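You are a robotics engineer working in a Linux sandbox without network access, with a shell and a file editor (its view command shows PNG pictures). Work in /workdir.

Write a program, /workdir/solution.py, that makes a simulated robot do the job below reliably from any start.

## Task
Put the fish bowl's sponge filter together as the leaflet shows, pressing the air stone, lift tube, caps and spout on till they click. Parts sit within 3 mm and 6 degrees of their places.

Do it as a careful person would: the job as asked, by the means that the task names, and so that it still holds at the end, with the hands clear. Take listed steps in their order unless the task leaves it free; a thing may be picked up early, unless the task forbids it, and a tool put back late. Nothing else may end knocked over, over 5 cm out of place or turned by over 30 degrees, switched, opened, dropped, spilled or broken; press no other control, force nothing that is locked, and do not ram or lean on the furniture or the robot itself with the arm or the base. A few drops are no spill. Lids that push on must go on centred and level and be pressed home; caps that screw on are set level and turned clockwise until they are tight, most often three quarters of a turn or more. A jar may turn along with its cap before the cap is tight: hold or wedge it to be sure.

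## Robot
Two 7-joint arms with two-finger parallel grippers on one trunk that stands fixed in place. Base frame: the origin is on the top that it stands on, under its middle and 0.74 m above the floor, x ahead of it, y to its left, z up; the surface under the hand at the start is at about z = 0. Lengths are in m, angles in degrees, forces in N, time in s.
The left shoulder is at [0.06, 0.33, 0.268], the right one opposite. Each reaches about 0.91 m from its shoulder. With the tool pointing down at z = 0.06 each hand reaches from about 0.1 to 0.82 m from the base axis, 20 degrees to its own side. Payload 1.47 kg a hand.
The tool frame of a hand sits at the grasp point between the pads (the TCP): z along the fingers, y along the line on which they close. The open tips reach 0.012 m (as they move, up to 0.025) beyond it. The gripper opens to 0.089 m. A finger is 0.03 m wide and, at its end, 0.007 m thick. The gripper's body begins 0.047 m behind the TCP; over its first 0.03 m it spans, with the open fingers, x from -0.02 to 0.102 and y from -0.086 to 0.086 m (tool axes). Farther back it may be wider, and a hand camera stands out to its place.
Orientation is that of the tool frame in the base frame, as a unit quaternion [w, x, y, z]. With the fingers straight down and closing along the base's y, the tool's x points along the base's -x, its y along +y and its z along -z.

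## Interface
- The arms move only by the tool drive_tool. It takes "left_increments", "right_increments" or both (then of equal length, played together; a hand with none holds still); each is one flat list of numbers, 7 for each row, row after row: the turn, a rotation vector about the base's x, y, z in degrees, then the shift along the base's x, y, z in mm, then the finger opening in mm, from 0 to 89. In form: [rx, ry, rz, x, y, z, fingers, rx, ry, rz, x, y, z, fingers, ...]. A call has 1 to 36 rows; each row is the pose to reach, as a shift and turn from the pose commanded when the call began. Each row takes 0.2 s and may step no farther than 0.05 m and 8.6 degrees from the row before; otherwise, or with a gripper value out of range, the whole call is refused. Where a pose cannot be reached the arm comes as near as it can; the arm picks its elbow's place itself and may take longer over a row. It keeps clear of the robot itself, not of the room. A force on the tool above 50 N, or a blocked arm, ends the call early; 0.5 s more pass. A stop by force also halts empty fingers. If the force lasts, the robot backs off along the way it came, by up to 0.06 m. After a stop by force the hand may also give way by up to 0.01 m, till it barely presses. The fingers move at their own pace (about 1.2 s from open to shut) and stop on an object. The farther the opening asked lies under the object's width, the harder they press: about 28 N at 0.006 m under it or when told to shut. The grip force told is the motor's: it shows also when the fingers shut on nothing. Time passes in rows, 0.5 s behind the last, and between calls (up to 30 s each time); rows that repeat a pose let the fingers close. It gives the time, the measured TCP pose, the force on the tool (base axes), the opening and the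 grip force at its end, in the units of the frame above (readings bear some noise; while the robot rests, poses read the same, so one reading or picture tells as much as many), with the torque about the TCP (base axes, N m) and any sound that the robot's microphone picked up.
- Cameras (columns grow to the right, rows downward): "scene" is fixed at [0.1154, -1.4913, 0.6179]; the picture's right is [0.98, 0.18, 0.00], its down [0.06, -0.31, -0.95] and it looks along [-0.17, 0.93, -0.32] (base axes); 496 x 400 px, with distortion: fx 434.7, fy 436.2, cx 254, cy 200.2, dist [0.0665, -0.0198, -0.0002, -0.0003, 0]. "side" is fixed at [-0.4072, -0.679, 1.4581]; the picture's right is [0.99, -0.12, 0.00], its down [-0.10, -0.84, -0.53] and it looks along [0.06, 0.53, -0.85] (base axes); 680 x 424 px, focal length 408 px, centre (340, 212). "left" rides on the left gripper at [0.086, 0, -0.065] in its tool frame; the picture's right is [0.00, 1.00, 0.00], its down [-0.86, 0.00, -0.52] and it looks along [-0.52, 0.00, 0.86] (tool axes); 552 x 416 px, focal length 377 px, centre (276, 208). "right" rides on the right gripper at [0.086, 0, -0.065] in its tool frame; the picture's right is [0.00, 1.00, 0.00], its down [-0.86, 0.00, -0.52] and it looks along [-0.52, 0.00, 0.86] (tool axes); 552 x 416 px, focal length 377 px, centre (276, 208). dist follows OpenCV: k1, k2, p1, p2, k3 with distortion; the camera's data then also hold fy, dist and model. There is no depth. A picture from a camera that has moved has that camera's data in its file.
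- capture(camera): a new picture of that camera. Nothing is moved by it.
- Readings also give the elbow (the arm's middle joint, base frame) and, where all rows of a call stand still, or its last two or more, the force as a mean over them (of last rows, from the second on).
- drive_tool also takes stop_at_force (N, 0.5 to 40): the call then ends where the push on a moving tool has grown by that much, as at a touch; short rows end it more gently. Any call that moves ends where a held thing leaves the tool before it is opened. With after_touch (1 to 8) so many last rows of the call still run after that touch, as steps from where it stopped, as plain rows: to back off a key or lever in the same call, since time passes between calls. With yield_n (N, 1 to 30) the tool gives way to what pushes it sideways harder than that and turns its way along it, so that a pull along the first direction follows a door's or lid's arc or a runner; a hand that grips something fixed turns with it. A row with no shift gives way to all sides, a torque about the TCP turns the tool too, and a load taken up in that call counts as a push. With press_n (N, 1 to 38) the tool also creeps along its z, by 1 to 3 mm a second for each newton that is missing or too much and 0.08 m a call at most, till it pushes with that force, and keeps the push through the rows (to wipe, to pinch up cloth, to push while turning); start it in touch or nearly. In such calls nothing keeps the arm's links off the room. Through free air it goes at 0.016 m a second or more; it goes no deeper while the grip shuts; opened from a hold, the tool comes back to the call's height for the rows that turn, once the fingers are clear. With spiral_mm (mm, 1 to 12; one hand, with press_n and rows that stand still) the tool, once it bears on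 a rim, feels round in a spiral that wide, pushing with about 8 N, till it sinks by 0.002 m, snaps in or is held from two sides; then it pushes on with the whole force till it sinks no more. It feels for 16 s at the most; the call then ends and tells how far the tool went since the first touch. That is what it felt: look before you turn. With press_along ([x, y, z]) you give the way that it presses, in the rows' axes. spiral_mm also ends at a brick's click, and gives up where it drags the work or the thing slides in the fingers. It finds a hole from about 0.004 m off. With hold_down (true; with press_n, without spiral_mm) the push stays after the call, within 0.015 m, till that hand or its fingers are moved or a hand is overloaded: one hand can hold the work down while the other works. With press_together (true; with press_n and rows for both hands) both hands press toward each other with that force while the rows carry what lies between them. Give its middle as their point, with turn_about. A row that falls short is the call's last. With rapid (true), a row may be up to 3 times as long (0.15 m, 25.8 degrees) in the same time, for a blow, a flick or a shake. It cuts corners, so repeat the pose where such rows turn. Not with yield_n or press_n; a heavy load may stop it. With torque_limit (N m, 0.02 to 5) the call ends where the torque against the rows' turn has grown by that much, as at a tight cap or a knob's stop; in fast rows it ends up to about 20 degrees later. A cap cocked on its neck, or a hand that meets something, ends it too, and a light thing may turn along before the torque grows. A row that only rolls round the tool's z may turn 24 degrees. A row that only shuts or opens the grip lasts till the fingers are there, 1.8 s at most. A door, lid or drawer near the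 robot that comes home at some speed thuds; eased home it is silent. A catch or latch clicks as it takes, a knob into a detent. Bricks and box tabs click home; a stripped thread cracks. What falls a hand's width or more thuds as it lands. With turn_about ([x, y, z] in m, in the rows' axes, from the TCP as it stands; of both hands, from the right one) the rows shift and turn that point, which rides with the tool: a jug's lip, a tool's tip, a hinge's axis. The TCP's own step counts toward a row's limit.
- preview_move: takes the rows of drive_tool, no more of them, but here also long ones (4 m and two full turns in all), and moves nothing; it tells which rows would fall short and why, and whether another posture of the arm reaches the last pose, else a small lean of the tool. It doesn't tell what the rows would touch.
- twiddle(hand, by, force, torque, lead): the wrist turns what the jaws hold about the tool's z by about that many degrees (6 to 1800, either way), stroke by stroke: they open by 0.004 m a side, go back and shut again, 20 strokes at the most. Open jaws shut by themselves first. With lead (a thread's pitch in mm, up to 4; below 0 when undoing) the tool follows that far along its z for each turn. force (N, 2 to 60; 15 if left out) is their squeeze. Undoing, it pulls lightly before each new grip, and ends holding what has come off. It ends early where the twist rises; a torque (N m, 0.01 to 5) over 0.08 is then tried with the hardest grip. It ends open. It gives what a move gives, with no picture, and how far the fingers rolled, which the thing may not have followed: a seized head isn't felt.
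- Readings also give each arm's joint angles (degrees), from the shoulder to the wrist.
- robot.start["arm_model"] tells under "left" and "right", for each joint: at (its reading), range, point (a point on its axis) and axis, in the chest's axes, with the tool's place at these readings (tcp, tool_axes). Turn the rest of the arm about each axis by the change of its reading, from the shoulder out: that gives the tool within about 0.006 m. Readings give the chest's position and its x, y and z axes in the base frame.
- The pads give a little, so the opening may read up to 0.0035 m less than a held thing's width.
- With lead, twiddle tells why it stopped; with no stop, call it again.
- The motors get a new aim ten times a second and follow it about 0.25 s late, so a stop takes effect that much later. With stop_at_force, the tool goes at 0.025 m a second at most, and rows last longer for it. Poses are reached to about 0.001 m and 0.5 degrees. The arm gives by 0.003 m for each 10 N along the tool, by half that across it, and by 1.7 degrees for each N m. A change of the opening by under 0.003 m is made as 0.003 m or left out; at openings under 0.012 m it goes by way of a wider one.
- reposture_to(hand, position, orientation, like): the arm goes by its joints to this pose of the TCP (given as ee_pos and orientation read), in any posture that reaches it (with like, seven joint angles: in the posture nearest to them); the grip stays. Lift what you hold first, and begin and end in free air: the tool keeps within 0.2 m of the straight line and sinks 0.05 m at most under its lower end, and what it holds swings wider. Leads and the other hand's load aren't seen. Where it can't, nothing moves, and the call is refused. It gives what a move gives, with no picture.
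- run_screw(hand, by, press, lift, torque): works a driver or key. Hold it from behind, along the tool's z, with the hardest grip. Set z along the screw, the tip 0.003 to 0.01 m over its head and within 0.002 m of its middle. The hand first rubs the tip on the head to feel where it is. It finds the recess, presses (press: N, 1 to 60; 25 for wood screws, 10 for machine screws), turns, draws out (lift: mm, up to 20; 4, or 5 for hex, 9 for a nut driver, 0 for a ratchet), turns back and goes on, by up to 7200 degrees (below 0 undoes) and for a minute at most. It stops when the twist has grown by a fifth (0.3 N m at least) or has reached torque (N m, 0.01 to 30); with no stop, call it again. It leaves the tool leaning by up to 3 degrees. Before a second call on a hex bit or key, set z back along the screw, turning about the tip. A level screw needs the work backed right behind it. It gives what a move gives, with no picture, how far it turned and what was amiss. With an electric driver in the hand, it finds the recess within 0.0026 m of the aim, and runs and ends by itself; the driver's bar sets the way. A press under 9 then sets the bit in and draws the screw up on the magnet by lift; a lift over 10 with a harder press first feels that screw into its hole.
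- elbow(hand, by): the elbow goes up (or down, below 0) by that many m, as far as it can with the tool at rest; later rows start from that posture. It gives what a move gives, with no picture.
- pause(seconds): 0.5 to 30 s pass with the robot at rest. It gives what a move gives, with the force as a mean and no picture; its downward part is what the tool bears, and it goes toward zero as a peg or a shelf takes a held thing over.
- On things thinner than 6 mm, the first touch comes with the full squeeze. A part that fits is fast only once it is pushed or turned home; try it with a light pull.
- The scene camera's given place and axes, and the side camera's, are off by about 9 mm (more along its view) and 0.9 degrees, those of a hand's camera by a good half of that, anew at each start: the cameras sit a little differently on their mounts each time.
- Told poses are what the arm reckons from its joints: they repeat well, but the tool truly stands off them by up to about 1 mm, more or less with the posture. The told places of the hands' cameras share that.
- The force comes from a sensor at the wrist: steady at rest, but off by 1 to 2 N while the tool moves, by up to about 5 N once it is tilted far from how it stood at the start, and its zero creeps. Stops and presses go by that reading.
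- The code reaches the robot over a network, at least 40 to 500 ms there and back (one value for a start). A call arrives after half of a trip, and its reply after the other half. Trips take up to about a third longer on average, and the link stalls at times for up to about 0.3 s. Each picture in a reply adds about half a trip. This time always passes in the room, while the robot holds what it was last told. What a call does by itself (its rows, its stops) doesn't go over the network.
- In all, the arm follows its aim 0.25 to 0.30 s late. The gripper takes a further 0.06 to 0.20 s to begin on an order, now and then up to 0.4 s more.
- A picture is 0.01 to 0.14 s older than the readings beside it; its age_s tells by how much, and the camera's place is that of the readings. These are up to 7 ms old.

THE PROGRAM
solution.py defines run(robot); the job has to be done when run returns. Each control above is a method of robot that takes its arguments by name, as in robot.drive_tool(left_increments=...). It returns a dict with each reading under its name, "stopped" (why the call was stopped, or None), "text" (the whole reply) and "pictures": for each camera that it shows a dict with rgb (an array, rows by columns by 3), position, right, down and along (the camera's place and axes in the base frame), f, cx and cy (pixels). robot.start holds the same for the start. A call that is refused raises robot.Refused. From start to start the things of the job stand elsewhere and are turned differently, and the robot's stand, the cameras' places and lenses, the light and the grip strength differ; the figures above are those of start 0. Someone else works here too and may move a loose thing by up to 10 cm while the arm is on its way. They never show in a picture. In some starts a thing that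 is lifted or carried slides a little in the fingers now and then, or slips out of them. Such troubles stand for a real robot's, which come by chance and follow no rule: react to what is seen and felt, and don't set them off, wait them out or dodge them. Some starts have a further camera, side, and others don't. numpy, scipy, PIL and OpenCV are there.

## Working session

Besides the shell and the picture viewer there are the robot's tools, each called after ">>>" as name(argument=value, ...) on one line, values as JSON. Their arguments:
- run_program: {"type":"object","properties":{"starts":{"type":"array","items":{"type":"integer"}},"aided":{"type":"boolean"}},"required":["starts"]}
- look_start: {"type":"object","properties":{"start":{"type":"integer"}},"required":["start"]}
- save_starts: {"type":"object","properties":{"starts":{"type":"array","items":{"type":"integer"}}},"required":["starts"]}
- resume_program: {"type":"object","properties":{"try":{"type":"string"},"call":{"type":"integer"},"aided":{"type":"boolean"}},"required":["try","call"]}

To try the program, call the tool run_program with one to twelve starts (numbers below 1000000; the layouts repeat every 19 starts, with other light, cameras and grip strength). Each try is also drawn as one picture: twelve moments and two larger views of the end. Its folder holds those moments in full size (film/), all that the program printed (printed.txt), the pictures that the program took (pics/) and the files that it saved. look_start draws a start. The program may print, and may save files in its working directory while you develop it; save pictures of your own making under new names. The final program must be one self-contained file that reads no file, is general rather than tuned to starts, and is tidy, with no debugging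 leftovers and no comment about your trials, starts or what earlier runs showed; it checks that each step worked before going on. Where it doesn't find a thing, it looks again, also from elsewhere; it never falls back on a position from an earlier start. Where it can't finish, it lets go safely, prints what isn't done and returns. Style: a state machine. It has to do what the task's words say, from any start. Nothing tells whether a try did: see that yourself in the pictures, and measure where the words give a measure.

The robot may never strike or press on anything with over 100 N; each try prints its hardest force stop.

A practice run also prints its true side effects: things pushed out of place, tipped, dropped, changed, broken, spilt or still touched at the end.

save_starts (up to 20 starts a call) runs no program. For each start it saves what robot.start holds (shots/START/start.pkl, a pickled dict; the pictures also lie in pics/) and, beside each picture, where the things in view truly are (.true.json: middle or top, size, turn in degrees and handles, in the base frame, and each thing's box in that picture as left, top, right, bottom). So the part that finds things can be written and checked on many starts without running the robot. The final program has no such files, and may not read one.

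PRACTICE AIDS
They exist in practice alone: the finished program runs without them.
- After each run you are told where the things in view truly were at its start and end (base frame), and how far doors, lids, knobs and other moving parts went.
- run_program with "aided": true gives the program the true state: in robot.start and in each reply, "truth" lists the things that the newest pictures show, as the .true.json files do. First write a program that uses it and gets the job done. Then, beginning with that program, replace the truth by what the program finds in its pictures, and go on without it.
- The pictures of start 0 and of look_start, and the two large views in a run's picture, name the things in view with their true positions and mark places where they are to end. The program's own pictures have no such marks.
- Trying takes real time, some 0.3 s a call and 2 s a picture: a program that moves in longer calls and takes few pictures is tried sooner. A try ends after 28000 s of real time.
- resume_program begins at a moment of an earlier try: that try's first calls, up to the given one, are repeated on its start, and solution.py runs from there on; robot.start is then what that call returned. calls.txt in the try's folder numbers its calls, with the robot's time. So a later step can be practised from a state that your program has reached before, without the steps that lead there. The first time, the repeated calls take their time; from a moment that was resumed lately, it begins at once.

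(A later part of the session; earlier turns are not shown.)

```bash
cd /workdir; sed -n 400,404p src/p0_geometry.py; sed -n 1,60p src/p1_motion.py; cat src/p2_vision.py
```

```text
    def gap(self, points, margin=0.0):
        return float(self.gaps(points, [margin])[0])


# ---------------------------------------------------------------- the arms

class Chain:
    """An arm's joints, to tell which poses it takes with its elbow up."""

    def __init__(self, model, chest):
        self.at = np.array(model["at"], float)
        self.limits = np.array(model["range"], float)
        self.points = chest @ np.array(model["point"], float)
        self.axes = np.array([chest.R @ unit(axis) for axis in model["axis"]])
        self.tool = chest @ Pose(model["tcp"], np.array(model["tool_axes"], float).T)
        self.shoulder = self.points[0]

    def forward(self, joints):
        """The tool's pose, with a point on each joint's axis and that axis."""
        matrix, shift, points, axes = np.eye(3), np.zeros(3), [], []
        for point, axis, change in zip(self.points, self.axes, joints - self.at):
            points.append(matrix @ point + shift)
            axes.append(matrix @ axis)
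            matrix = matrix @ turn(axis * change)
            shift = points[-1] - matrix @ point
        return Pose(shift, matrix) @ self.tool, np.array(points), np.array(axes)

    def solve(self, goal):
        """Joint angles for the pose, well inside their ranges, or None."""
        wrist = goal.p - 0.25 * goal.axis - self.shoulder
        joints = np.array([heading(wrist) * np.sign(self.axes[0, 2]), 0, 0, 110, 0, 70, 0.0])
        pose, _, axes = self.forward(joints)
        aligned = turn(swing(pose.axis, goal.axis)) @ pose.R
        joints[6] = turn_vector(goal.R @ aligned.T) @ goal.axis * np.sign(axes[6] @ pose.axis)
        free = [0, 1, 3, 4, 5, 6]
        for _ in range(25):
            pose, points, axes = self.forward(joints)
            error = np.r_[goal.p - pose.p, 0.3 * np.radians(turn_vector(goal.R @ pose.R.T))]
            if norm(error) < 0.001:
                joints[6] = wrap(joints[6])
                inside = (joints > self.limits[:, 0] + 5) & (joints < self.limits[:, 1] - 5)
                return joints if inside.all() and 25 < joints[3] < 168 else None
            slopes = np.c_[np.cross(axes, pose.p - points), 0.3 * axes][free].T
            step = np.degrees(np.linalg.solve(slopes.T @ slopes + 1e-4 * np.eye(6), slopes.T @ error))
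            joints[free] += step * min(1, 25 / np.abs(step).max())
        return None

    def strain(self, joints):
        """How awkward a posture is: stretched, folded, or with the wrist straight or twisted."""
        return (max(0, 60 - joints[3]) / 12 + max(0, joints[3] - 160) / 10 + max(0, 30 - joints[5]) / 8
                + max(0, joints[5] - 125) / 15 + max(0, abs(joints[4]) - 60) / 25
                + max(0, abs(joints[6]) - 135) / 20)

    def forearm_gap(self, joints, relief):
        points = self.forward(joints)[1]
        line = points[5] + np.linspace(0, 0.5, 4)[:, None] * (points[3] - points[5])
        return relief.gap(line, 0.05) - 0.075


class Rig:
    """The robot with its newest readings and the sounds that it has heard."""

    def __init__(self, robot):
        self.robot = robot
# ---------------------------------------------------------------- pictures

# Colours as log(red / green), log(blue / green) and log(green), each less that of the bare board.
SHADES = [
    ("board", 0.0, 0.0, 0.05), ("board", -0.07, 0.04, -0.2), ("board", 0.08, -0.15, 0.1),
    ("table", 0.08, -0.04, -0.5), ("table", 0.03, -0.01, -1.1), ("table", 0.25, -0.4, -0.6),
    ("table", -0.05, 0.02, -0.7), ("paper", -0.06, 0.14, 0.15), ("mat", -0.37, 0.17, -0.75),
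    ("dark", -0.16, 0.23, -0.5), ("dark", -0.11, 0.21, -1.0), ("dark", -0.09, 0.17, -1.9),
    ("dark", -0.15, 0.22, -0.1),
    ("blue", -0.65, 0.69, -0.4), ("blue", -0.6, 0.65, -1.2), ("pale", -0.4, 0.39, -0.05),
    ("pale", -0.38, 0.38, -0.5), ("green", -0.8, -0.22, -0.2), ("green", -0.7, -0.2, -0.9),
    ("clear", -0.36, -0.12, -0.3), ("clear", -0.4, -0.14, -0.9),
]
BOARD_SHADE = np.array([0.08, -0.18, 5.08])
ALIKE = {"green": ("green", "clear"), "clear": ("green", "clear")}


def camera_pose(picture):
    u, _, v = np.linalg.svd(np.array([picture[key] for key in ("right", "down", "along")], float).T)
    return Pose(picture["position"], u @ v)


def pick(image, pixels, method=cv2.INTER_LINEAR):
    """Values of an image at pixel places that are given as rows by columns by 2."""
    return cv2.remap(image, np.ascontiguousarray(pixels, np.float32), None, method,
                     borderMode=cv2.BORDER_REPLICATE)


def cut_off(corners, least):
    """Points that span the part of a convex body that lies beyond a least z."""
    kept, lost = corners[corners[:, 2] >= least], corners[corners[:, 2] < least]
    spans = lost[None] - kept[:, None]
    crossings = kept[:, None] + spans * (least - kept[:, None, 2:]) / spans[..., 2:]
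    return np.vstack([kept, crossings.reshape(-1, 3)])


class View:
    """A picture of a hand's camera, with where it was taken from."""

    def __init__(self, picture, hand):
        self.hand = hand
        self.tool = camera_pose(picture) @ hand.told_mount.inverse()
        self.focal = float(picture["f"])
        self.centre = np.array([picture["cx"], picture["cy"]], float) - 0.5
        self.image = cv2.GaussianBlur(np.asarray(picture["rgb"], np.float32), (0, 0), 0.7)
        self.size = np.array(self.image.shape[1::-1])
        self.fingers = Thing(Kind("fingers", "dark", finger_solids(round(hand.width / MM, 1))), self.tool)
        self.links = Thing(Kind("links", "dark", link_solids(round(hand.width / MM))), self.tool)
        self.carried = [Thing(load.kind.pinched(hand.width, load.pose.R[1]), self.tool @ load.pose)
                        for load in [hand.load] if load]
        self.shares = {}

    @property
    def camera(self):
        return self.tool @ self.hand.mount

    def project(self, points):
        local = self.camera.inverse() @ points
        return local[..., :2] / np.maximum(local[..., 2:], 0.01) * self.focal + self.centre

    def rays(self, pixels):
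        return np.c_[(pixels - self.centre) / self.focal, np.ones(len(pixels))] @ self.camera.R.T

    def shows(self, pixels, border=3):
        return ((pixels > border) & (pixels < self.size - 1 - border)).all(-1)

    def board_tint(self, board):
        """The gains that give the bare board its usual colour in this camera."""
        grid = np.array(list(itertools.product(np.linspace(-0.1, 0.1, 30), np.linspace(-0.2, 0.2, 60), [0])))
        pixels = self.project(board.pose @ grid + BOARD_TOP * Z)
        colours = pick(self.image, pixels[self.shows(pixels)][None])[0]
        colours = colours[colours[:, 0] >= np.percentile(colours[:, 0], 45)]
        return np.exp(BOARD_SHADE[2] + np.array([BOARD_SHADE[0], 0, BOARD_SHADE[1]])) / np.median(colours, 0)

    @cached_property
    def labels(self):
        red, green, blue = cv2.split(np.log(cv2.GaussianBlur(self.image, (0, 0), 0.7) * self.hand.tint + 4))
        weights = np.array([1, 1, 0.2], np.float32)
        shade = (np.dstack([red - green, blue - green, green]) - BOARD_SHADE).astype(np.float32) * weights
        known = np.array([row[1:] for row in SHADES], np.float32) * weights
        return (shade @ known.T - (known ** 2).sum(1) / 2).argmax(-1)

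    def share(self, colour):
        """How surely each pixel has this colour, from 0 to 1."""
        if colour not in self.shares:
            wanted = np.array([row[0] in ALIKE.get(colour, (colour,)) for row in SHADES], np.float32)
            self.shares[colour] = cv2.GaussianBlur(wanted[self.labels], (0, 0), 0.7)
        return self.shares[colour]

    def mask(self, things, grow=0):
        """The pixels that things cover."""
        mask, back = np.zeros(self.image.shape[:2], np.uint8), self.camera.inverse()
        for thing in things:
            for solid in thing.kind.solids:
                points = cut_off(back @ thing.pose @ solid.corners, 0.02)
                if len(points):
                    pixels = points[:, :2] / points[:, 2:] * self.focal + self.centre
                    cv2.fillConvexPoly(mask, cv2.convexHull((pixels * 8).astype(np.int32)), 1, shift=3)
        return cv2.dilate(mask, np.ones((2 * grow + 1,) * 2, np.uint8)) > 0

    def blind(self, colour, things, grow):
        """The pixels that tell nothing of a further thing of this colour; it does show before dark ones."""
        backdrops = [thing for thing in things if thing.kind.colour == "dark" and colour not in ("dark", None)]
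        blind = self.mask([thing for thing in things if thing not in backdrops], 2)
        blind |= self.mask([self.fingers, self.links], grow)
        return blind | (self.mask(backdrops, 2) & (self.share(colour) < 0.5)) if backdrops else blind

    def depths(self, rays, things):
        """The depth at which each ray first meets one of the things."""
        depths = np.full(len(rays), np.inf)
        eye, lengths = self.camera.p, np.linalg.norm(rays, axis=1)
        for thing in things:
            back = thing.pose.inverse()
            origin, local = back @ eye, rays @ back.R.T
            for solid in thing.kind.solids:
                way = solid.middle - origin
                near = np.flatnonzero(way @ way - (local @ way / lengths) ** 2 < solid.radius ** 2)
                if len(near):
                    enter, leave = solid.crossing(origin, local[near])
                    depths[near] = np.minimum(depths[near], np.where((enter < leave) & (enter > 0), enter, np.inf))
        return depths

    def contour(self, corners, spacing):
        """Points round the picture of a convex figure, with the outward normals there."""
        pixels = self.project(corners)
        ring = cv2.convexHull(pixels.astype(np.float32), returnPoints=False)[:, 0]
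        ring = np.r_[ring, ring[0]]
        sides = np.diff(pixels[ring], axis=0)
        marks = np.r_[0, np.cumsum(np.linalg.norm(sides, axis=1) + 1e-9)]
        count = int(np.clip(marks[-1] / spacing, 10, 120))
        spots = (np.arange(count) + 0.5) * marks[-1] / count
        k = np.searchsorted(marks, spots) - 1
        shares = ((spots - marks[k]) / (marks[k + 1] - marks[k]))[:, None]
        points = corners[ring[k]] * (1 - shares) + corners[ring[k + 1]] * shares
        return points, sides[k][:, ::-1] * [1, -1] / (marks[k + 1] - marks[k])[:, None]

    def outline(self, thing, others):
        """The visible edges of a thing: points, normals, and which of them lie on its silhouette."""
        eye = thing.pose.inverse() @ self.camera.p
        figures = [(solid.corners, True) for solid in thing.kind.solids]
        figures += [(rim, False) for rim in thing.kind.rims
                    if unit(eye - rim.mean(0))[2] * np.sign(rim[0, 2] - thing.kind.length / 2) > 0.3]
        pieces = [(*self.contour(thing.pose @ corners, 3.5), outer) for corners, outer in figures]
        points, normals = (np.vstack([piece[k] for piece in pieces]) for k in (0, 1))
        outer = np.concatenate([np.full(len(piece[0]), piece[2]) for piece in pieces])
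        pixels, depths = self.project(points), (self.camera.inverse() @ points)[:, 2]
        beside = self.rays(pixels + np.where(outer, 1.5, 3)[:, None] * normals)
        own = self.depths(beside, [thing])
        keep = self.shows(pixels) & np.where(outer, np.isinf(own), np.abs(own - depths) < 0.008)
        for rays in (beside, self.rays(pixels - 2 * normals)):
            keep &= self.depths(rays, others) > depths - 0.003
        hand = [self.links] if thing is self.fingers else [self.links, self.fingers]
        for shift in (-3, 3):
            keep &= self.depths(self.rays(pixels + shift * normals), hand) > depths + 0.012
        return points[keep], normals[keep], outer[keep]

    def edges(self, pixels, normals, outer, colour, radius):
        """How far along each normal the likeliest edge lies, and whether there is one."""
        steps = np.arange(-radius - 3, radius + 3.01, 0.5)
        lines = pixels[:, None] + steps[None, :, None] * normals[:, None]
        along = (normals[:, ::-1] * [1, -1])[:, None]
        profile = sum(pick(self.image, lines + k * along, cv2.INTER_CUBIC) for k in (-1, 0, 1)) / 3
        slope = np.linalg.norm((profile[:, 2:] - profile[:, :-2]) * self.hand.tint, axis=2)[:, 3:-3]
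        share = pick(self.share(colour), lines)
        border = np.where(outer[:, None], (0.2 + share[:, :-10]) * (1.2 - share[:, 10:]), 1)
        peak = (slope[:, 1:-1] >= slope[:, :-2]) & (slope[:, 1:-1] >= slope[:, 2:]) & (slope[:, 1:-1] > 2.5)
        score = peak * np.sqrt(slope[:, 1:-1]) * border * np.exp(-0.5 * (steps[5:-5] / radius) ** 2)
        best, row = score.argmax(1), np.arange(len(pixels))
        before, top, after = (slope[row, best + k] for k in range(3))
        return (steps[5:-5][best] + 0.25 * (before - after) / np.minimum(before - 2 * top + after, -1e-6),
                score.max(1) > 0.3)


def fit(things, views, others, spread, radii, frame=np.eye(3), calibrate=False):
    """Moves things as one till their edges lie on those in the views. Tells what share then do.

    The spread says how far off their pose may be, along and about the frame's axes. The edges are
    sought within each of the radii (pixels) in turn. Calibrating also corrects the camera's mount,
    with the fingers as a further mark.
    """
    hand, count = views[0].hand, 12 + 2 * len(views)
    slack = np.r_[spread[:3], np.radians(spread[3:]), np.repeat([0.012, 0.01], 3) * calibrate,
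                  np.full(count - 12, 0.7 if len(views) > 1 else 0)] + 1e-7
    total, support = np.zeros(count), 0.0
    for radius in radii:
        slopes, misses, seen, pivot = [], [], 0, things[0].middle
        for k, view in enumerate(views):
            for figure in things + [view.fingers] * calibrate:
                moves = figure is not view.fingers
                hiding = [other for other in others + things + view.carried if other is not figure] * moves
                points, normals, outer = view.outline(figure, hiding)
                if len(points) < 5:
                    continue
                pixels = view.project(points) + total[12 + 2 * k:14 + 2 * k] * moves
                miss, found = view.edges(pixels, normals, outer, figure.kind.colour, radius)
                found &= outer | (radius < 10)
                local = view.camera.inverse() @ points
                pull = np.c_[normals, -(normals * local[:, :2]).sum(1) / local[:, 2]] * view.focal / local[:, 2:]
                push = pull @ view.camera.R.T * moves
                rows = np.zeros((len(points), count))
                rows[:, :12] = np.c_[push @ frame, np.cross(points - pivot, push) @ frame,
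                                     -pull, -np.cross(local, pull)]
                rows[:, 12 + 2 * k:14 + 2 * k] = normals * moves
                slopes.append(rows[found] * slack)
                misses.append(miss[found])
                seen += len(points)
        if not slopes:
            return 0.0
        slopes, misses, step = np.vstack(slopes), np.concatenate(misses), np.zeros(count)
        for width in (0.7 * radius, 0.4 * radius, 0.3 * radius):
            weighted = slopes.T / (1 + ((misses - slopes @ step) / width) ** 2) / max(1.0, width) ** 2
            step = np.linalg.solve(weighted @ slopes + np.eye(count), weighted @ misses - total / slack)
        support = float((np.abs(misses - slopes @ step) < 0.9).sum() / seen)
        step *= slack
        total += step
        for thing in things:
            thing.pose = thing.pose.turned(frame @ np.degrees(step[3:6]), pivot).shifted(frame @ step[:3])
        if calibrate:
            hand.mount = hand.mount @ Pose(step[6:9], turn(np.degrees(step[9:12])))
    return support


def spread_of(shift, degrees):
    return np.r_[np.broadcast_to(shift, 3), np.broadcast_to(degrees, 3)].astype(float)


class Patch:
    """The pixels round a place in some views, to weigh guesses at how a thing lies there."""

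    def __init__(self, kind, middle, views, others):
        self.parts = []
        reach = np.linalg.norm(kind.corners - kind.middle, axis=1).max() + 0.008
        for view in views:
            distance = norm(middle - view.camera.p)
            hiding = [other for other in others if other.kind.colour in ALIKE.get(kind.colour, (kind.colour,))
                      or (other.kind.colour != "board" and norm(other.middle - view.camera.p) < distance)]
            disc = np.zeros(view.image.shape[:2], np.uint8)
            cv2.circle(disc, view.project(middle).round().astype(int).tolist(),
                       int(1.1 * view.focal * reach / distance), 1, -1)
            valid = np.flatnonzero((disc > 0) & ~view.blind(kind.colour, hiding, 5))
            self.parts.append((view, valid, view.share(kind.colour).ravel()[valid]))

    def overlap(self, thing):
        """The pixels that both the guess and the colour cover, over those that either does."""
        both, either = 0.0, 30.0
        for view, valid, share in self.parts:
            covered = view.mask([thing]).ravel()[valid]
            both += share[covered].sum()
            either += covered.sum() + share[~covered].sum()
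        return float(both / either)


def resting(kind, axes, place, ground):
    """A thing that lies on the ground in this attitude, its middle over the place."""
    thing = Thing(kind, Pose(level(place) - level(axes @ kind.middle), axes))
    thing.pose = thing.pose.shifted(-ground.gap(thing.corners) * Z)
    return thing


def attitudes(kind):
    """The ways that a thing other than a tube may stand or lie."""
    if kind is FOOT:
        return [turn(yaw * Z) for yaw in range(-90, 90, 10)]
    spins = range(0, 360, 30) if kind is SPOUT else [0]
    rolls = (SPOUT_ROLL, -SPOUT_ROLL) if kind is SPOUT else [0]
    upright = [turn(spin * Z) @ turn(flip * X) for spin in spins for flip in ((0, 180) if kind is SPOUT else [0])]
    lying = [turn(yaw * Z) @ turn(90 * Y) @ turn(roll * Z) for yaw in range(0, 360, 20) for roll in rolls]
    tipped = [turn(30 * toward(yaw)) for yaw in range(0, 360, 60)] if kind in (CAP, COARSE, FINE) else []
    return upright + lying + tipped


def fallen_tubes(kind, place, views, others, props):
    """Ways that a tube may lie or lean near a place, those first whose axis runs best along its colour."""
    shifts = np.array(list(itertools.product(*[np.arange(-0.03, 0.031, 0.005)] * 2, [0])))
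    ways = np.array([unit(toward(yaw) + slope * Z) for yaw in range(0, 360, 6) for slope in (0, 0.2, 0.4, 0.7)])
    marks = np.linspace(-0.5, 0.5, 13)[:, None] * kind.length
    lines = (level(place) + shifts[:, None, None] + ways[:, None] * marks).reshape(-1, len(marks), 3)
    lines[..., 2] += kind.radius - props.gaps(lines, [0.004])[0][:, None]
    scores = np.zeros(len(lines))
    for view in views:
        share = np.where(view.blind(kind.colour, [other for other in others if other.kind.colour != "board"], 5),
                         0.3, view.share(kind.colour)).astype(np.float32)
        share = cv2.GaussianBlur(share, (0, 0), 0.6 * kind.radius * view.focal / norm(place - view.camera.p))
        scores += pick(share, view.project(lines).reshape(len(shifts), -1, 2)).reshape(lines.shape[:2]).mean(1)
    return [Thing(kind, Pose(line[0], turn(swing(Z, line[-1] - line[0])))) for line in lines[np.argsort(-scores)[:400]]]


def guesses_at(kind, place, views, others, grounds):
    """Ways that a thing may rest at a place, the likeliest first."""
    if kind in TUBES:
        return fallen_tubes(kind, place, views, others, grounds[-1])
    starts = [resting(kind, axes, place, ground) for ground in grounds for axes in attitudes(kind)]
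    patch = Patch(kind, np.mean([start.middle for start in starts], axis=0), views, others)
    return sorted(starts, key=patch.overlap, reverse=True)


def differ(a, b):
    """Whether two guesses at a thing lie too far apart to end in the same fit."""
    degrees = angle(a.pose.axis, b.pose.axis)
    if a.kind in TUBES:
        return min(degrees, 180 - degrees) > 14 or norm(a.middle - b.middle) > 0.012
    return (degrees > 25 or abs(a.middle[2] - b.middle[2]) > 0.01
            or (a.kind in (SPOUT, FOOT) and angle(a.pose.R[:, 0], b.pose.R[:, 0]) > 50))


def appraise(thing, views, others, grounds, radii):
    """Fits a guess to the views. Tells from 0 to 1 how well it then explains them and rests on something."""
    kind = thing.kind
    support = fit([thing], views, others, spread_of([0.02, 0.02, 0.004], [1, 1, 25] if kind is FOOT else 25), radii)
    afloat = max(0.0, min(abs(ground.gap(thing.pose @ kind_skin(kind))) for ground in grounds) - 0.004) / 0.05
    askew = 0.06 * (7 < thing.tilt % 90 < 83)
    return Patch(kind, thing.middle, views, others).overlap(thing) * (0.5 + 0.5 * support) - afloat - askew


def locate(kind, place, views, others, grounds, radii, guesses=(), tries=7):
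    """The best fit of a thing near a place, with its worth."""
    chosen = [Thing(kind, guess.pose) for guess in guesses]
    for start in guesses_at(kind, place, views, others, grounds) if len(chosen) < tries else []:
        if len(chosen) < tries and all(differ(start, other) for other in chosen):
            chosen.append(start)
    return max(((thing, appraise(thing, views, others, grounds, radii)) for thing in chosen), key=lambda pair: pair[1])


def marking(thing, views):
    """How much greener a tube looks at its mark than just above that, where it is clear or has slots."""
    pose, steps = thing.pose, []
    for view in views:
        facing = thing.kind.radius * unit(np.cross(np.cross(pose.axis, view.camera.p - pose.p), pose.axis))
        ring = np.array([turn(degrees * pose.axis) @ facing for degrees in range(-50, 51, 10)])
        band = pose.p + ring + (thing.kind.mark + np.arange(8) * MM)[:, None, None] * pose.axis
        colours = [pick(view.image, view.project(band + above * pose.axis)) * view.hand.tint for above in (0, 0.01)]
        steps.append(np.subtract(*[np.log(np.percentile(np.maximum(c[..., 1] - c[..., 0], 0), 30) + 8) for c in colours]))
    return float(np.mean(steps))


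def hollowness(thing, views):
    """How much darker than its margin the middle of a thing's lower end looks; None if it isn't seen."""
    kind, end = thing.kind, thing.pose
    view = max(views, key=lambda view: -unit(view.camera.p - end.p) @ end.axis)
    sight = unit(view.camera.p - end.p)
    if -sight @ end.axis < 0.3:
        return None
    across = unit(np.cross(end.axis, sight))
    middles = np.array([end.p + a * across + b * np.cross(end.axis, across)
                        for a in np.linspace(-0.0007, 0.0007, 5) for b in np.linspace(-0.0012, 0.0012, 5)])
    reach = 0.55 * kind.socket + 0.45 * kind.radius
    left, middle, right = (pick(view.image, view.project(middles + side * reach * across)[None])[0].sum(1) + 10
                           for side in (-1, 0, 1))
    return float(np.log(np.minimum(left, right) / middle).max())


def plan_view(views, colour, height, hiding=()):
    """A map of where the views see a colour at a height, or a map of heights; with no colour, of their brightness."""
    places = Relief.places(*np.indices(Relief.SHAPE)) + np.asarray(height)[..., None] * Z
    votes, lookers = np.zeros(Relief.SHAPE, np.float32), np.zeros(Relief.SHAPE, np.float32)
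    for view in views:
        pixels = view.project(places)
        hidden = view.blind(colour, hiding, 8 if view.hand.calibrated else 25) | view.mask(view.carried, 8)
        seen = view.shows(pixels) * pick((~hidden).astype(np.float32), pixels)
        votes += seen * pick(view.share(colour) if colour else np.log(view.image[..., 1] + 4), pixels)
        lookers += seen
    return np.where(lookers > 0.5, votes / np.maximum(lookers, 0.5), 0).astype(np.float32)


def box_sum(chart, length, breadth):
    """The mean of a map over a box round each cell."""
    return cv2.blur(chart, (int(breadth / Relief.CELL) | 1, int(length / Relief.CELL) | 1))


def room_map(taken):
    """How far each cell of a map is from the nearest one that is taken."""
    return cv2.distanceTransform((~taken).astype(np.uint8), cv2.DIST_L2, 3) * Relief.CELL


def peaks(chart, apart, least, most):
    """The places of a map's highest tops."""
    chart, found = chart.copy(), []
    while len(found) < most and chart.max() > least:
        row, column = np.unravel_index(chart.argmax(), chart.shape)
        found.append(Relief.places(row, column))
        cv2.circle(chart, (int(column), int(row)), int(apart / Relief.CELL), 0, -1)
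    return found


def blob_middles(chart, least_area):
    count, _, stats, middles = cv2.connectedComponentsWithStats((chart > 0.5).astype(np.uint8))
    return [Relief.places(*middles[k][::-1]) for k in range(1, count)
            if stats[k, cv2.CC_STAT_AREA] * Relief.CELL ** 2 > least_area]
```

```bash
cd /workdir; sed -n 1,360p src/p5_job.py
```

```text
# ---------------------------------------------------------------- the job

class State(Enum):
    SURVEY = auto()
    CALIBRATE = auto()
    SORT_OUT = auto()
    CHOOSE = auto()
    SEARCH = auto()
    INSPECT = auto()
    PLAN = auto()
    MAKE_ROOM = auto()
    NUDGE = auto()
    PICK = auto()
    SET_DOWN = auto()
    ALIGN = auto()
    THREAD = auto()
    TRUE_UP = auto()
    PRESS = auto()
    CHECK = auto()
    PUSH = auto()
    TWIST = auto()
    REVIEW = auto()
    RECOVER = auto()
    GIVE_UP = auto()
    DONE = auto()


class Hunch:
    """Where a seat may lie beside its measured place. Each try that misses makes a patch less likely."""
    OFFSETS = np.stack(np.mgrid[-20:21, -20:21], -1) * 0.0002

    def __init__(self):
        self.odds = (1 + ((self.OFFSETS / [0.0022, 0.0018]) ** 2).sum(-1)) ** -3

    def best(self):
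        return self.OFFSETS.reshape(-1, 2)[cv2.GaussianBlur(self.odds, (0, 0), 2.5).argmax()]

    def missed(self, offset):
        self.odds *= 1 - 0.85 * np.exp(-(np.linalg.norm(self.OFFSETS - offset, axis=-1) / 0.00075) ** 4)


class Job:
    """The state machine: each state is the method of its name, which returns the next state."""
    MOST_SETBACKS = 40
    MOST_STEPS = 600
    HARDEST_PUSH = 46.0

    def __init__(self, robot):
        self.rig = Rig(robot)
        self.hands = [Hand(self.rig, "right"), Hand(self.rig, "left")]
        self.hand = self.hands[1]
        self.bench = Bench(self.hands)
        self.seats = leaflet_steps()
        self.overview = []
        self.seat = self.part = self.course = self.target = self.unloaded = self.hunch = None
        self.shunned, self.flaws = [], []
        self.lay_anew = self.at_seat = self.leaflet_moved = False
        self.setbacks = self.searches = self.tries = self.pushes = self.twists = self.lays = self.clicks = 0

    def run(self, state=State.SURVEY):
        for step in itertools.count():
            if state is State.DONE:
                return
            if self.setbacks > self.MOST_SETBACKS or step > self.MOST_STEPS:
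                state = State.GIVE_UP
            try:
                state = getattr(self, state.name.lower())()
            except Exception as trouble:
                print(f"{state.name.lower()}: {trouble}")
                self.setbacks += 1
                state = State.RECOVER

    # ---- helpers

    @property
    def clicked(self):
        return self.rig.clicks() > self.clicks

    def planner(self):
        return Planner(self.bench, self.hands, self.hand, self.part, self.shunned, self.lays)

    def use(self, hand):
        """Lets one arm work; the other waits at its side."""
        if hand is not self.hand:
            self.hand.travel(self.hand.parking, self.bench.airspace())
            self.hand = hand

    def go(self, tool):
        self.hand.travel(tool, self.bench.airspace())

    def hover(self, tool):
        self.go(tool)
        self.hand.settle(tool)

    def glance(self, tools):
        """A picture from the first of the poses that the arm gets to, in a list that is empty if there is none."""
        if self.hand.load is None:
            self.hand.opening = Hand.OPEN
        for tool in tools[:3]:
            try:
                self.go(tool)
            except NoWay:
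                continue
            return [self.hand.look()]
        return []

    def glance_from(self, target, bearing, slants, distances, leeway=50):
        """A picture of a place from about this bearing, in a list that is empty if there is no such view."""
        bearings = bearing + np.linspace(-leeway, leeway, 7)
        options = self.planner().viewpoints(self.hand, target, bearings, slants, distances)
        options.sort(key=lambda option: option[0] + abs(option[1] - bearing) / 40)
        return self.glance([tool for _, _, tool in options])

    def view_pairs(self, target, distances, slants):
        """The arm that has it easier to see a place from two sides, with its first and its second poses."""
        planner, pairs = self.planner(), []
        for hand in [self.hand] + [hand for hand in self.hands if hand is not self.hand and not self.hand.load]:
            options = planner.viewpoints(hand, target, range(10 * (self.setbacks % 3), 360, 30), slants, distances)
            facing = lean_and_yaw(hand.pose.R)[1] + 180
            pairs += [(a[0] + b[0] + max(0, 110 - abs(wrap(a[1] - b[1]))) / 25 + 2.5 * (hand is not self.hand)
                       + (abs(wrap(a[1] - facing)) + abs(wrap(a[1] - b[1]))) / 600, hand, a[2], b[2])
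                      for a, b in itertools.product(options, repeat=2)]
            if pairs and min(pair[0] for pair in pairs) < 2.5:
                break
        pairs.sort(key=lambda pair: pair[0])
        hand = pairs[0][1] if pairs else self.hand
        return hand, [list(dict.fromkeys(pair[k] for pair in pairs if pair[1] is hand)) for k in (2, 3)]

    def look_round(self, target, distances=(0.19, 0.23, 0.28), slants=(31, 18)):
        """Two pictures of a place from well apart."""
        for farther in (0, 0.04, 0.08):
            hand, choices = self.view_pairs(target, np.add(distances, farther), slants)
            self.use(hand)
            views = [view for tools in choices for view in self.glance(tools)]
            if len(views) == 2:
                return views
        raise Trouble("no camera gets a view of that place")

    def wanted(self):
        return [seat.kind for seat in self.seats if seat.part is None]

    def withdraw(self, distance):
        hand = self.hand
        if not hand.move(hand.pose.shifted(distance * way_out(hand.pose)), 0.008):
            raise Trouble("the hand was stopped as it rose")

    def let_go(self):
        """Opens the fingers. Returns the part where it then is."""
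        hand = self.hand
        part = Thing(hand.load.kind, hand.pose @ hand.load.pose)
        hand.fingers(self.course.grasp.width + RELEASE)
        hand.load = None
        return part

    # ---- finding things

    def survey(self):
        """Pictures of the whole workplace from high up."""
        self.use(self.hands[0])
        self.overview = []
        for camera_y, y in ((-0.2, -0.22), (0.0, 0.02), (0.17, 0.26)):
            target = np.array([0.32 + 0.015 * (self.setbacks % 3), y, 0])
            sway = np.degrees(np.arctan2(y - camera_y, 0.46))
            self.overview += self.glance([self.hand.view_pose(target, distance, 0, 0).turned(sway * X, target)
                                          for distance in (0.46, 0.42)])
        if all(hand.calibrated for hand in self.hands):
            return State.SORT_OUT
        self.bench.find_furniture(self.overview)
        self.bench.find_foot(self.overview)
        return State.CALIBRATE

    def calibrate(self):
        """Finds how each camera really sits on its hand, from the foot and the fingers."""
        bench = self.bench
        for hand in [hand for hand in self.hands if not hand.calibrated]:
            self.use(hand)
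            top = level(bench.foot.middle) + 0.033 * Z
            leeway = min(90, 45 + 15 * self.setbacks)
            views = [view for bearing in (0, 70, 150)
                     for view in self.glance_from(top, -hand.side * bearing, (31, 20), (0.21, 0.25, 0.29), leeway)]
            views += self.glance_from(top, 90 * hand.side, (20, 10), (0.3, 0.33, 0.26), leeway)
            if len(views) < 3:
                raise Trouble("the foot can't be viewed from enough sides")
            if hand.tint is None:
                hand.tint = views[-1].board_tint(bench.board)
            foot = resting(FOOT, turn(heading(bench.foot.pose.R[:, 0]) * Z), bench.foot.middle, bench.ground)
            if fit([foot], views, [], spread_of([0.02, 0.02, 0], [0, 0, 5]), WIDE_RADII, calibrate=True) < 0.55:
                hand.mount = hand.told_mount
                raise Trouble(f"the {hand.name} camera's pictures don't agree")
            bench.foot, hand.calibrated = foot, True
            bench.face_inlet(views)
        bench.find_furniture(self.overview)
        return State.SORT_OUT

    def sort_out(self):
        """Finds the filter and the parts that are still to be fitted in the overview."""
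        bench = self.bench
        bench.loose, self.part = [], None
        if bench.sorted_out:
            bench.find_leaflet(self.overview)
            bench.find_assembly(self.overview)
        bench.find_loose(self.overview, self.wanted())
        if not bench.sorted_out:
            bench.note_holders()
        bench.sorted_out = True
        return State.CHOOSE

    def choose(self):
        """The leaflet's next step, and a part for it."""
        seat = next((seat for seat in self.seats if seat.part is None), None)
        if seat is None:
            return State.REVIEW
        if seat is not self.seat:
            self.seat, self.shunned, self.lays, self.searches = seat, [], 0, 0
        parts = [thing for thing in self.bench.loose if thing.kind is seat.kind]
        if not parts:
            return State.SEARCH
        place = seat.pose(self.bench.foot).p
        self.part = min(parts, key=lambda part: norm(part.middle - place) + 0.3 * sum(
            norm(tool.p - part.middle) < 0.05 for tool in self.shunned))
        return State.INSPECT

    def search(self):
        """Looks for a missing part from other sides and from closer by."""
        self.searches += 1
        self.part = None
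        if self.searches > 3:
            return State.GIVE_UP
        bench = self.bench
        for x, y in ((0, 0), (0, -0.2), (0, 0.22), (-0.12, 0), (0.1, -0.3), (-0.1, -0.3), (0.1, 0.25)):
            place = level(bench.foot.middle) + [x, y, 0] + 0.03 * toward(120 * self.searches)
            try:
                views = self.look_round(place, (0.32, 0.36), (25, 12))
            except Trouble:
                continue
            bench.find_loose(views, self.wanted())
            if bench.count(self.seat.kind):
                return State.CHOOSE
        return State.SURVEY

    def inspect(self):
        """Measures how the part lies and finds the end that has the socket."""
        bench, part, kind = self.bench, self.part, self.part.kind
        views = self.look_round(part.middle + 0.03 * Z * (kind in TUBES and part.tilt < 45))
        others = bench.things(but=part)
        guesses = [part] + [resting(kind, np.eye(3), part.middle, bench.ground)] * (kind not in (STONE, SPOUT))
        found, worth = locate(kind, part.middle, views, others, bench.grounds(), NEAR_RADII, guesses,
                              4 if kind in TUBES else 7)
        if worth < 0.45:
            bench.let_downs.append(part)
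            raise Trouble(f"the {kind.name} is not where it was seen")
        part.pose, self.lay_anew = found.pose, False
        if kind.socket:
            if 60 < part.tilt < 120:
                for side in (-1, 1):
                    views += self.glance_from(part.middle, heading(side * part.pose.axis), (55, 43, 31),
                                              (0.17, 0.2, 0.23), 30)
                fit([part], views[-2:], others, spread_of([0.003, 0.003, 0.001], [3, 3, 15]), NEAR_RADII)
            lower, upper = (0.2 if value is None else value
                            for value in (hollowness(part, views[-2:]), hollowness(part.flipped(), views[-2:])))
            self.lay_anew = kind is STONE and abs(lower - upper) < 0.15 and self.lays < 2
            if upper > lower + 0.15 * (kind is SPOUT):
                part.pose = part.flipped().pose
                fit([part], views[-2:], others, spread_of([0.004, 0.004, 0.001], [3, 3, 10]), NEAR_RADII)
        elif kind in TUBES:
            if marking(part.flipped(), views) > marking(part, views) + 0.3 * np.sign(part.pose.axis[2].round()):
                part.pose = part.flipped().pose
                fit([part], views, others, spread_of(0.002, 2), FINE_RADII)
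        elif part.tilt > 90:
            part.pose = part.flipped().pose
        bench.follow_board(views)
        bench.settle(part)
        return State.PLAN

    def plan(self):
        self.course = self.planner().plan(self.seat, self.lay_anew)
        if self.course:
            return State.PICK
        return State.MAKE_ROOM if self.bench.is_by_leaflet(self.part) and not self.leaflet_moved else State.NUDGE

    # ---- handling

    def stroke(self, hand, start, shift, force):
        """Comes down with shut fingers, pushes along the ground and rises. Tells how far it has pushed."""
        self.use(hand)
        self.shunned.append(start)
        hand.opening = 0.0
        self.hover(start.shifted(0.04 * Z))
        if hand.feel(start, 0.006):
            hand.feel(start.shifted(shift), 0.0, force)
        pushed = level(hand.pose.p - start.p)
        hand.move(hand.pose.shifted(-0.003 * unit(shift)))
        self.withdraw(0.05)
        return pushed

    def make_room(self):
        """Slides the leaflet back by a finger's breadth where it keeps the fingers from a part."""
        planner = Planner(self.bench, self.hands, self.hand, None, self.shunned)
        hand, start, shift = planner.leaflet_stroke(self.part)
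        if hand is None:
            return State.NUDGE
        self.leaflet_moved = norm(self.stroke(hand, start, shift, 8)) > 0.012
        self.setbacks += 1
        return State.SURVEY

    def nudge(self):
        """Pushes a part that can't be gripped where it lies a little way along the ground."""
        self.setbacks += 1
        hand, start, shift = self.planner().nudge()
        if hand is None:
            self.shunned = []
            raise Trouble(f"the fingers can't get at the {self.part.kind.name}")
        self.part.pose = self.part.pose.shifted(self.stroke(hand, start, shift, 4))
        return State.INSPECT

    def pick(self):
        """Hovers over the part, looks again, feels its way down and grips."""
        bench, part, grasp, kind = self.bench, self.part, self.course.grasp, self.part.kind
        self.use(self.course.hand)
        hand, rise = self.hand, 0.03 + kind.bite
        self.shunned.append(grasp.tool)
        hand.opening = grasp.opening
        self.go(grasp.tool.shifted(rise * way_out(grasp.tool)))
        view, others, before = hand.look(), bench.things(but=part), part.pose
        turns = 12 * (kind is SPOUT or part.tilt > 45)
        support = fit([part], [view], others, spread_of([0.004, 0.004, 0.0004], [0, 0, turns]), NEAR_RADII)
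        if support < 0.3 or Patch(kind, part.middle, [view], others).overlap(part) < 0.45:
            raise Trouble(f"the {kind.name} is no longer under the hand")
        tool = part.pose @ before.inverse() @ grasp.tool
        gripped = tool @ grasp.held.pose
        if not tool.is_near(grasp.tool, 0.006, 10):
            self.shunned.pop()
            return State.INSPECT
        out = way_out(tool)
        hand.settle(tool.shifted(rise * out))
        room = bench.grounds()[-1].gap(tool @ finger_skin(round(grasp.opening / MM)))
        sounding = room < 0.003
        touched = not hand.feel(tool.shifted(-0.004 * sounding * out), 0.012 if sounding else 0.004)
        miss = (hand.pose.p - tool.p) @ out
        if miss > 0.003:
            self.withdraw(rise - miss)
            raise Trouble(f"the fingers met something on their way round the {kind.name}")
        if touched and sounding:
            tool = tool.shifted((miss + min(room, 0.0008)) * out)
            gripped = gripped.shifted((miss + room) * out)
        hand.settle(tool)
        hand.grip(grasp.width - kind.squeeze)
        if hand.width > grasp.width + 0.003 or not (hand.is_propped if kind in SPONGES
                                                    else hand.width > grasp.width - 0.004):
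            width = hand.width
            hand.fingers(grasp.opening)
            self.withdraw(rise)
            raise Trouble(f"the grip on the {kind.name} is {width / MM:.0f} mm wide")
        held = hand.pose.inverse() @ gripped
        hand.load = Thing(kind, Pose(held.p * [1, 0, 1] + grasp.held.pose.p * Y, grasp.held.pose.R))
        bench.loose.remove(part)
        self.part, self.tries, self.hunch = None, 0, Hunch()
        self.shunned.pop()
        self.withdraw(rise)
        return State.ALIGN if self.course.goal.seat else State.SET_DOWN
```

```bash
cd /workdir; sed -n 360,700p src/p5_job.py
```

```text
        return State.ALIGN if self.course.goal.seat else State.SET_DOWN

    def measure_load(self, view):
        """Finds how the part sits between the fingers now; it may have slid or tipped. Tells how surely."""
        hand, others, held = self.hand, self.bench.things(), view.carried[0]
        kind, gripped, best, found = hand.load.kind, held.pose, 0.35, held.pose
        spins = 6 * (kind is SPOUT and abs(hand.load.pose.R[1, 1]) > 0.7) * np.abs(hand.load.pose.axis)
        pads = view.tool @ ((tip_reach(hand.width) - kind.bite / 2) * Z)
        guesses = [(0, 0.0003, 1, 0.0, FINE_RADII), (0, 0.0003, 1, 0.02, NEAR_RADII), (0, 0.004, 8, 0.15, WIDE_RADII[2:])]
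        guesses += [(tipped, 0.004, 8, 0.2, NEAR_RADII) for tipped in (-20, 20, -45, 45)]
        for tipped, slide, pivot, doubt, radii in guesses:
            if best < (0.5 if tipped else 0.85):
                held.pose = gripped.turned(tipped * view.tool.R[:, 1], pads)
                spread = spread_of([0.003, 0.0003, slide], np.maximum([0.5, pivot, 0.5], spins))
                worth = fit([held], [view], others, spread, radii, frame=view.tool.R) - doubt
                if worth > best:
                    best, found = worth, held.pose
        held.pose = found
        if not hand.is_propped and (kind not in SPONGES
                                    or Patch(held.kind, held.middle, [view], others).overlap(held) < 0.4):
            hand.load = None
            raise Trouble(f"the {kind.name} is no longer between the fingers")
        hand.load.pose = view.tool.inverse() @ held.pose
        return best

    def set_down(self):
        """Lays or stands the part on a free spot."""
        hand, goal = self.hand, self.course.goal
        self.go((goal.pose @ hand.load.pose.inverse()).shifted(0.06 * Z))
        self.measure_load(hand.look())
        tool = goal.pose @ hand.load.pose.inverse()
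        hand.settle(tool.shifted(0.06 * Z))
        unloaded = hand.force
        hand.feel(tool.shifted(-0.004 * Z), 0.012 + self.course.fall)
        hand.relax(unloaded)
        if hand.pose.p[2] > tool.p[2] + self.course.fall + 0.006:
            self.withdraw(0.04)
            raise Trouble("something is on the spot that looked free")
        hand.settle(hand.pose.shifted(0.0005 * Z))
        self.part = self.let_go()
        self.bench.loose.append(self.part)
        self.lays += 1
        self.setbacks += 2 * (self.lays > 5)
        self.withdraw(0.05)
        return State.INSPECT

    def measure_seat(self):
        """Measures the held part and its seat in one picture."""
        bench, seat, view = self.bench, self.seat, self.hand.look()
        self.measure_load(view)
        if not bench.refit_assembly([view]):
            raise Trouble("the filter is not where it was")
        self.target = seat.pose(bench.foot)
        if seat.kind is not SPOUT:
            held = view.carried[0].pose
            self.target.R = turn(swing(held.axis, Z)) @ held.R
        if seat.goes_on is not FOOT:
            tube = next(other.part for other in self.seats if other.kind is seat.goes_on and other.side == seat.side)
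            seen = Thing(tube.kind, tube.pose)
            fit([seen], [view], bench.things(but=tube), spread_of(0.0003, [0.6, 0.6, 0]), FINE_RADII)
            self.target = self.target.shifted(level(seen.pose @ (tube.kind.length * Z) - self.target.p))

    def over_seat(self, height, aside=np.zeros(3)):
        """The tool's pose that holds the part this high over its place."""
        return self.target.shifted(height * Z + aside) @ self.hand.load.pose.inverse()

    def way_left(self):
        """How high the held part is over its place."""
        return (self.hand.pose @ self.hand.load.pose.p)[2] - self.target.p[2]

    def back_off(self):
        self.hand.move(self.hand.pose.shifted((self.seat.depth + 0.01 - self.way_left()) * Z), 0.004)
        raise Trouble(f"the {self.seat.kind.name} does not go on")

    def align(self):
        """Holds the part over its seat till a picture shows the two in line."""
        hand, hover = self.hand, self.seat.hover
        self.target = Pose(self.seat.pose(self.bench.foot).p, self.course.goal.pose.R)
        self.go(self.over_seat(hover))
        self.at_seat, self.clicks, self.pushes = True, self.rig.clicks(), 0
        for _ in range(3):
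            self.measure_seat()
            tool = self.over_seat(hover)
            if hand.pose.is_near(tool, 0.005, 4):
                break
            if not hand.pose.is_near(tool, 0.04, 12):
                raise Trouble(f"the {self.seat.kind.name} is far out of line with its seat")
            hand.settle(tool, tolerance=0.002)
        return State.THREAD

    def thread(self):
        """Gets the part started on its seat: by light tries round the measured place, at last in a spiral."""
        hand, seat = self.hand, self.seat
        if not hand.feel(self.over_seat(seat.depth + 0.004), 0.0, 5):
            hand.move(hand.pose.shifted(0.003 * Z))
        self.unloaded = hand.force
        if not any(self.try_on() for _ in range(8 if seat.kind in SPONGES else 12)):
            if self.tries >= 2 and seat.kind not in SPONGES:
                hand.settle(self.over_seat(seat.depth + 0.003), hand.load.pose.p)
                hand.spiral(9)
                hand.relax(self.unloaded)
            if not self.is_threaded():
                self.back_off()
        return State.TRUE_UP if seat.kind is SPOUT and not self.clicked else State.PRESS

    def try_on(self):
        """Lowers the part at the likeliest spot, and lifts it again if it doesn't go on there."""
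        hand, depth, soft = self.hand, self.seat.depth, self.seat.kind in SPONGES
        frame = turn(heading(hand.pose.R[:, 0]) * Z)[:, :2]
        hand.settle(self.over_seat(depth + 0.003, frame @ self.hunch.best()), hand.load.pose.p, (0.0004, 0.0004, 0.0015))
        hand.sink(self.way_left() - depth + 0.006, 0.01, 4.5 if soft else 6)
        if soft and self.is_firm():
            hand.sink(self.way_left() - depth + 0.008, 0.01, 6)
        if self.is_threaded():
            return True
        self.hunch.missed((hand.pose @ hand.load.pose.p - self.target.p) @ frame)
        if soft:
            hand.load.pose = hand.load.pose.shifted(max(0.0, depth - 0.001 - self.way_left()) * hand.pose.R[2])
        hand.move(hand.pose.shifted(0.003 * Z), 0.002)
        return False

    def is_firm(self):
        """A sponge stops giving between the fingers once the tube is in it."""
        return self.hand.width > self.course.grasp.width - 0.005

    def is_threaded(self):
        return self.clicked or (self.way_left() < self.seat.depth - 0.0028 and self.is_firm())

    def true_up(self):
        """Turns the spout on its tube till the nozzle points away from the air inlet."""
        hand = self.hand
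        hand.relax(self.unloaded)
        for _ in range(2):
            self.measure_seat()
            spout = hand.pose @ hand.load.pose
            error = wrap(heading(self.target.R[:, 0]) - heading(spout.R[:, 0]))
            if abs(error) < 1.5:
                break
            hand.move(hand.pose.turned(error * Z, spout.p))
        return State.PRESS

    def press(self):
        """Leads the part down to its place, presses it till it clicks if it is one that does, and lets go."""
        hand, kind = self.hand, self.seat.kind
        fall = self.planner().shortfall(self.over_seat(0), self.course.grasp.width + RELEASE) * (kind in SPONGES)
        for force in (5, 10, 15) if kind in SPONGES else (5, 6, 9):
            hand.sink(self.way_left() - (fall or -0.003), 0.007, force)
            if self.way_left() < fall + 0.0035 or self.clicked:
                break
            if force == 6 and kind in TUBES:
                hand.spiral(9)
            hand.relax(self.unloaded)
        if kind.clicks and self.way_left() < 0.006 and not self.clicked:
            hand.press(self.way_left() + 0.005, self.HARDEST_PUSH, self.unloaded)
        hand.relax(self.unloaded)
        if not self.clicked and self.way_left() > (self.seat.depth - 0.009 if kind in SPONGES else 0.004):
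            self.back_off()
        self.let_go()
        self.withdraw(0.03 + kind.bite)
        return State.CHECK

    def seated(self, seat, views, others):
        """The part as the views show it on its seat; None if it isn't there."""
        home = seat.pose(self.bench.foot)
        spread = spread_of([0.0005, 0.0005, 0.003], [2, 2, 8 * (seat.kind is SPOUT)])
        best, found = 0.23, None
        for high in np.arange(0, seat.depth + 0.004, 0.008):
            part = Thing(seat.kind, home.shifted(high * Z))
            support = fit([part], views, others, spread, COARSE_RADII)
            worth = support * (0.2 + 0.8 * Patch(seat.kind, part.middle, views, others).overlap(part)) - 0.1 * (high > 0)
            if worth > best:
                best, found = worth, part
            if best > 0.6:
                break
        return found

    def errors(self, part):
        """How far a part stands above its place, and by how much a spout has to be turned."""
        home = self.seat.pose(self.bench.foot)
        askew = wrap(heading(home.R[:, 0]) - heading(part.pose.R[:, 0])) * (part.kind is SPOUT)
        return part.pose.p[2] - home.p[2], askew

    def check(self):
        """Looks whether the part sits in its place: from where the hand is and, in doubt, from round it."""
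        bench, seat = self.bench, self.seat
        self.at_seat = False
        bench.pending = [Thing(seat.kind, seat.pose(bench.foot).shifted(seat.depth * Z))]
        for closer in (False, True):
            middle = seat.pose(bench.foot) @ seat.kind.middle
            views = self.look_round(middle, slants=(45, 31)) if closer else [self.hand.look()]
            bench.refit_assembly(views, [Thing(seat.kind, seat.pose(bench.foot))])
            part = self.part = self.seated(seat, views, bench.things())
            if part and np.less(np.abs(self.errors(part)), (0.002, 3)).all():
                break
        if part is None:
            raise Trouble(f"the {seat.kind.name} is not in its place")
        high, askew = self.errors(part)
        unpressed = high > 0.0025 or (seat.kind.clicks and not self.clicked)
        if unpressed and self.pushes < 2:
            return State.PUSH
        if (high > 0.004 or seat.kind is LIFT) and not self.clicked and self.lays < 4:
            self.lays += 1
            bench.loose.append(part)
            return State.INSPECT if seat.kind is LIFT else State.PLAN
        if abs(askew) > 3 and self.twists < 4:
            return State.TWIST
        if unpressed or abs(askew) > 6:
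            self.flaws.append(f"the {seat.kind.name} may not sit right")
        part.pose = seat.pose(bench.foot)
        seat.part, self.part, bench.pending = part, None, []
        bench.fitted.append(part)
        print(f"{seat.kind.name} fitted")
        return State.CHOOSE

    def push(self):
        """Pushes a part that stands on its seat home with the finger tips."""
        hand, kind, high = self.hand, self.seat.kind, self.errors(self.part)[0]
        self.pushes, self.at_seat = self.pushes + 1, True
        opening = 0.02 if kind in SPONGES else 0.0
        top = self.seat.pose(self.bench.foot) @ (kind.length * Z)
        planner = self.planner()
        tools = [Pose(top + (tip_reach(opening) - 0.001) * Z, tool_axes(yaw)) for yaw in range(0, 360, 15)]
        tool = min(tools, key=lambda tool: planner.shortfall(tool.shifted(0.002 * Z), opening) / 0.001
                   + planner.crowding(tool.shifted(0.002 * Z), opening) + planner.effort(hand, tool))
        hand.opening = opening
        self.hover(tool.shifted((high + 0.02) * Z))
        unloaded = hand.force
        hand.feel(tool.shifted(-0.002 * Z), high + 0.008)
        beyond, most = (0.004, self.HARDEST_PUSH) if kind.clicks else (0.001, 12)
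        hand.press(hand.pose.p[2] - tool.p[2] + beyond, most, unloaded)
        hand.relax(unloaded)
        self.withdraw(0.045)
        hand.fingers(0.05)
        return State.CHECK

    def twist(self):
        """Takes the spout again where it sits and turns its nozzle straight."""
        self.twists, self.at_seat = self.twists + 1, True
        self.use(self.course.hand)
        hand, grasp, askew = self.hand, self.course.grasp, self.errors(self.part)[1]
        home = self.seat.pose(self.bench.foot)
        tool = home.turned(-askew * Z, home.p) @ grasp.held.pose.inverse()
        hand.opening = grasp.width + RELEASE
        self.hover(tool.shifted(0.04 * Z))
        if hand.feel(tool, 0.004):
            hand.settle(tool)
            hand.fingers(grasp.width - SPOUT.squeeze)
            hand.drive([hand.pose.turned(share * askew * Z, home.p) for share in np.linspace(0, 1.2, 12)])
            hand.fingers(grasp.width + RELEASE)
        self.withdraw(0.05)
        return State.CHECK

    # ---- ending

    def review(self):
        """Looks at the finished filter's top parts, which sit right only if all under them do."""
        bench = self.bench
        doubtful = [seat for seat in self.seats if seat.kind in (CAP, SPOUT)]
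        for distances, slants in (((0.24, 0.28), (50, 40, 31)), ((0.2, 0.24), (31, 18))):
            if doubtful:
                views = self.look_round(bench.foot.pose @ (0.08 * Z), distances, slants)
                bench.find_assembly(views)
                doubtful = [seat for seat in doubtful if not self.seated(seat, views, bench.things(but=seat.part))]
        for seat in doubtful:
            bench.fitted.remove(seat.part)
            seat.part = None
        if doubtful:
            raise Trouble(f"the {doubtful[0].kind.name} is no longer in its place")
        self.go(self.hand.parking)
        print("; ".join(self.flaws) or "the filter is put together")
        return State.DONE

    def replan(self, goals, limit):
        """A new plan for the part as it is held now. Tells whether there is one."""
        hand = self.hand
        grasp = replace(self.course.grasp, held=Thing(hand.load.kind, hand.load.pose))
        course = self.planner().placing(hand, grasp, goals, limit)
        if course.hand:
            self.course = course
        return course.hand is not None

    def plan_to_put_away(self):
        if not self.replan(self.planner().rest_goals(self.hand.load.kind, inverted=True), 30):
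            raise Trouble(f"there is no room to put the {self.hand.load.kind.name} down")

    def recover(self):
        """After a setback: tries again with the part in the hand, puts it down, or looks at everything anew."""
        hand, bench = self.hand, self.bench
        self.part = None
        if hand.load and self.at_seat and self.clicked:
            self.let_go()
        if hand.load is None:
            if self.at_seat:
                hand.move(hand.pose.shifted(0.04 * way_out(hand.pose)), 0.008)
            return State.CHECK if self.at_seat else State.SURVEY
        self.tries += 1 if self.measure_load(hand.look()) > 0.4 else 2
        if self.course.goal.seat and self.tries < 4:
            if not bench.refit_assembly([hand.look()]):
                bench.find_assembly(self.look_round(bench.foot.middle, (0.3, 0.34)))
            if self.replan(self.planner().seat_goals(self.seat), 10):
                return State.ALIGN
        self.at_seat = False
        self.plan_to_put_away()
        return State.SET_DOWN

    def give_up(self):
        """Puts down what the hand holds, clears the work and tells what is left to do."""
        hand = self.hand

        def put_away():
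            self.plan_to_put_away()
            self.set_down()

        def lower_here():
            hand.sink(hand.pose.p[2], 0.0, 3)
            self.let_go()
            self.withdraw(0.06)

        for step in (put_away, lower_here, None):
            try:
                if step is None:
                    self.go(hand.parking)
                elif hand.load is not None:
                    step()
            except Exception as trouble:
                print(trouble)
        print("not done:", ", ".join(kind.name for kind in self.wanted()) or "the last check")
        return State.DONE


def run(robot):
    Job(robot).run()
```

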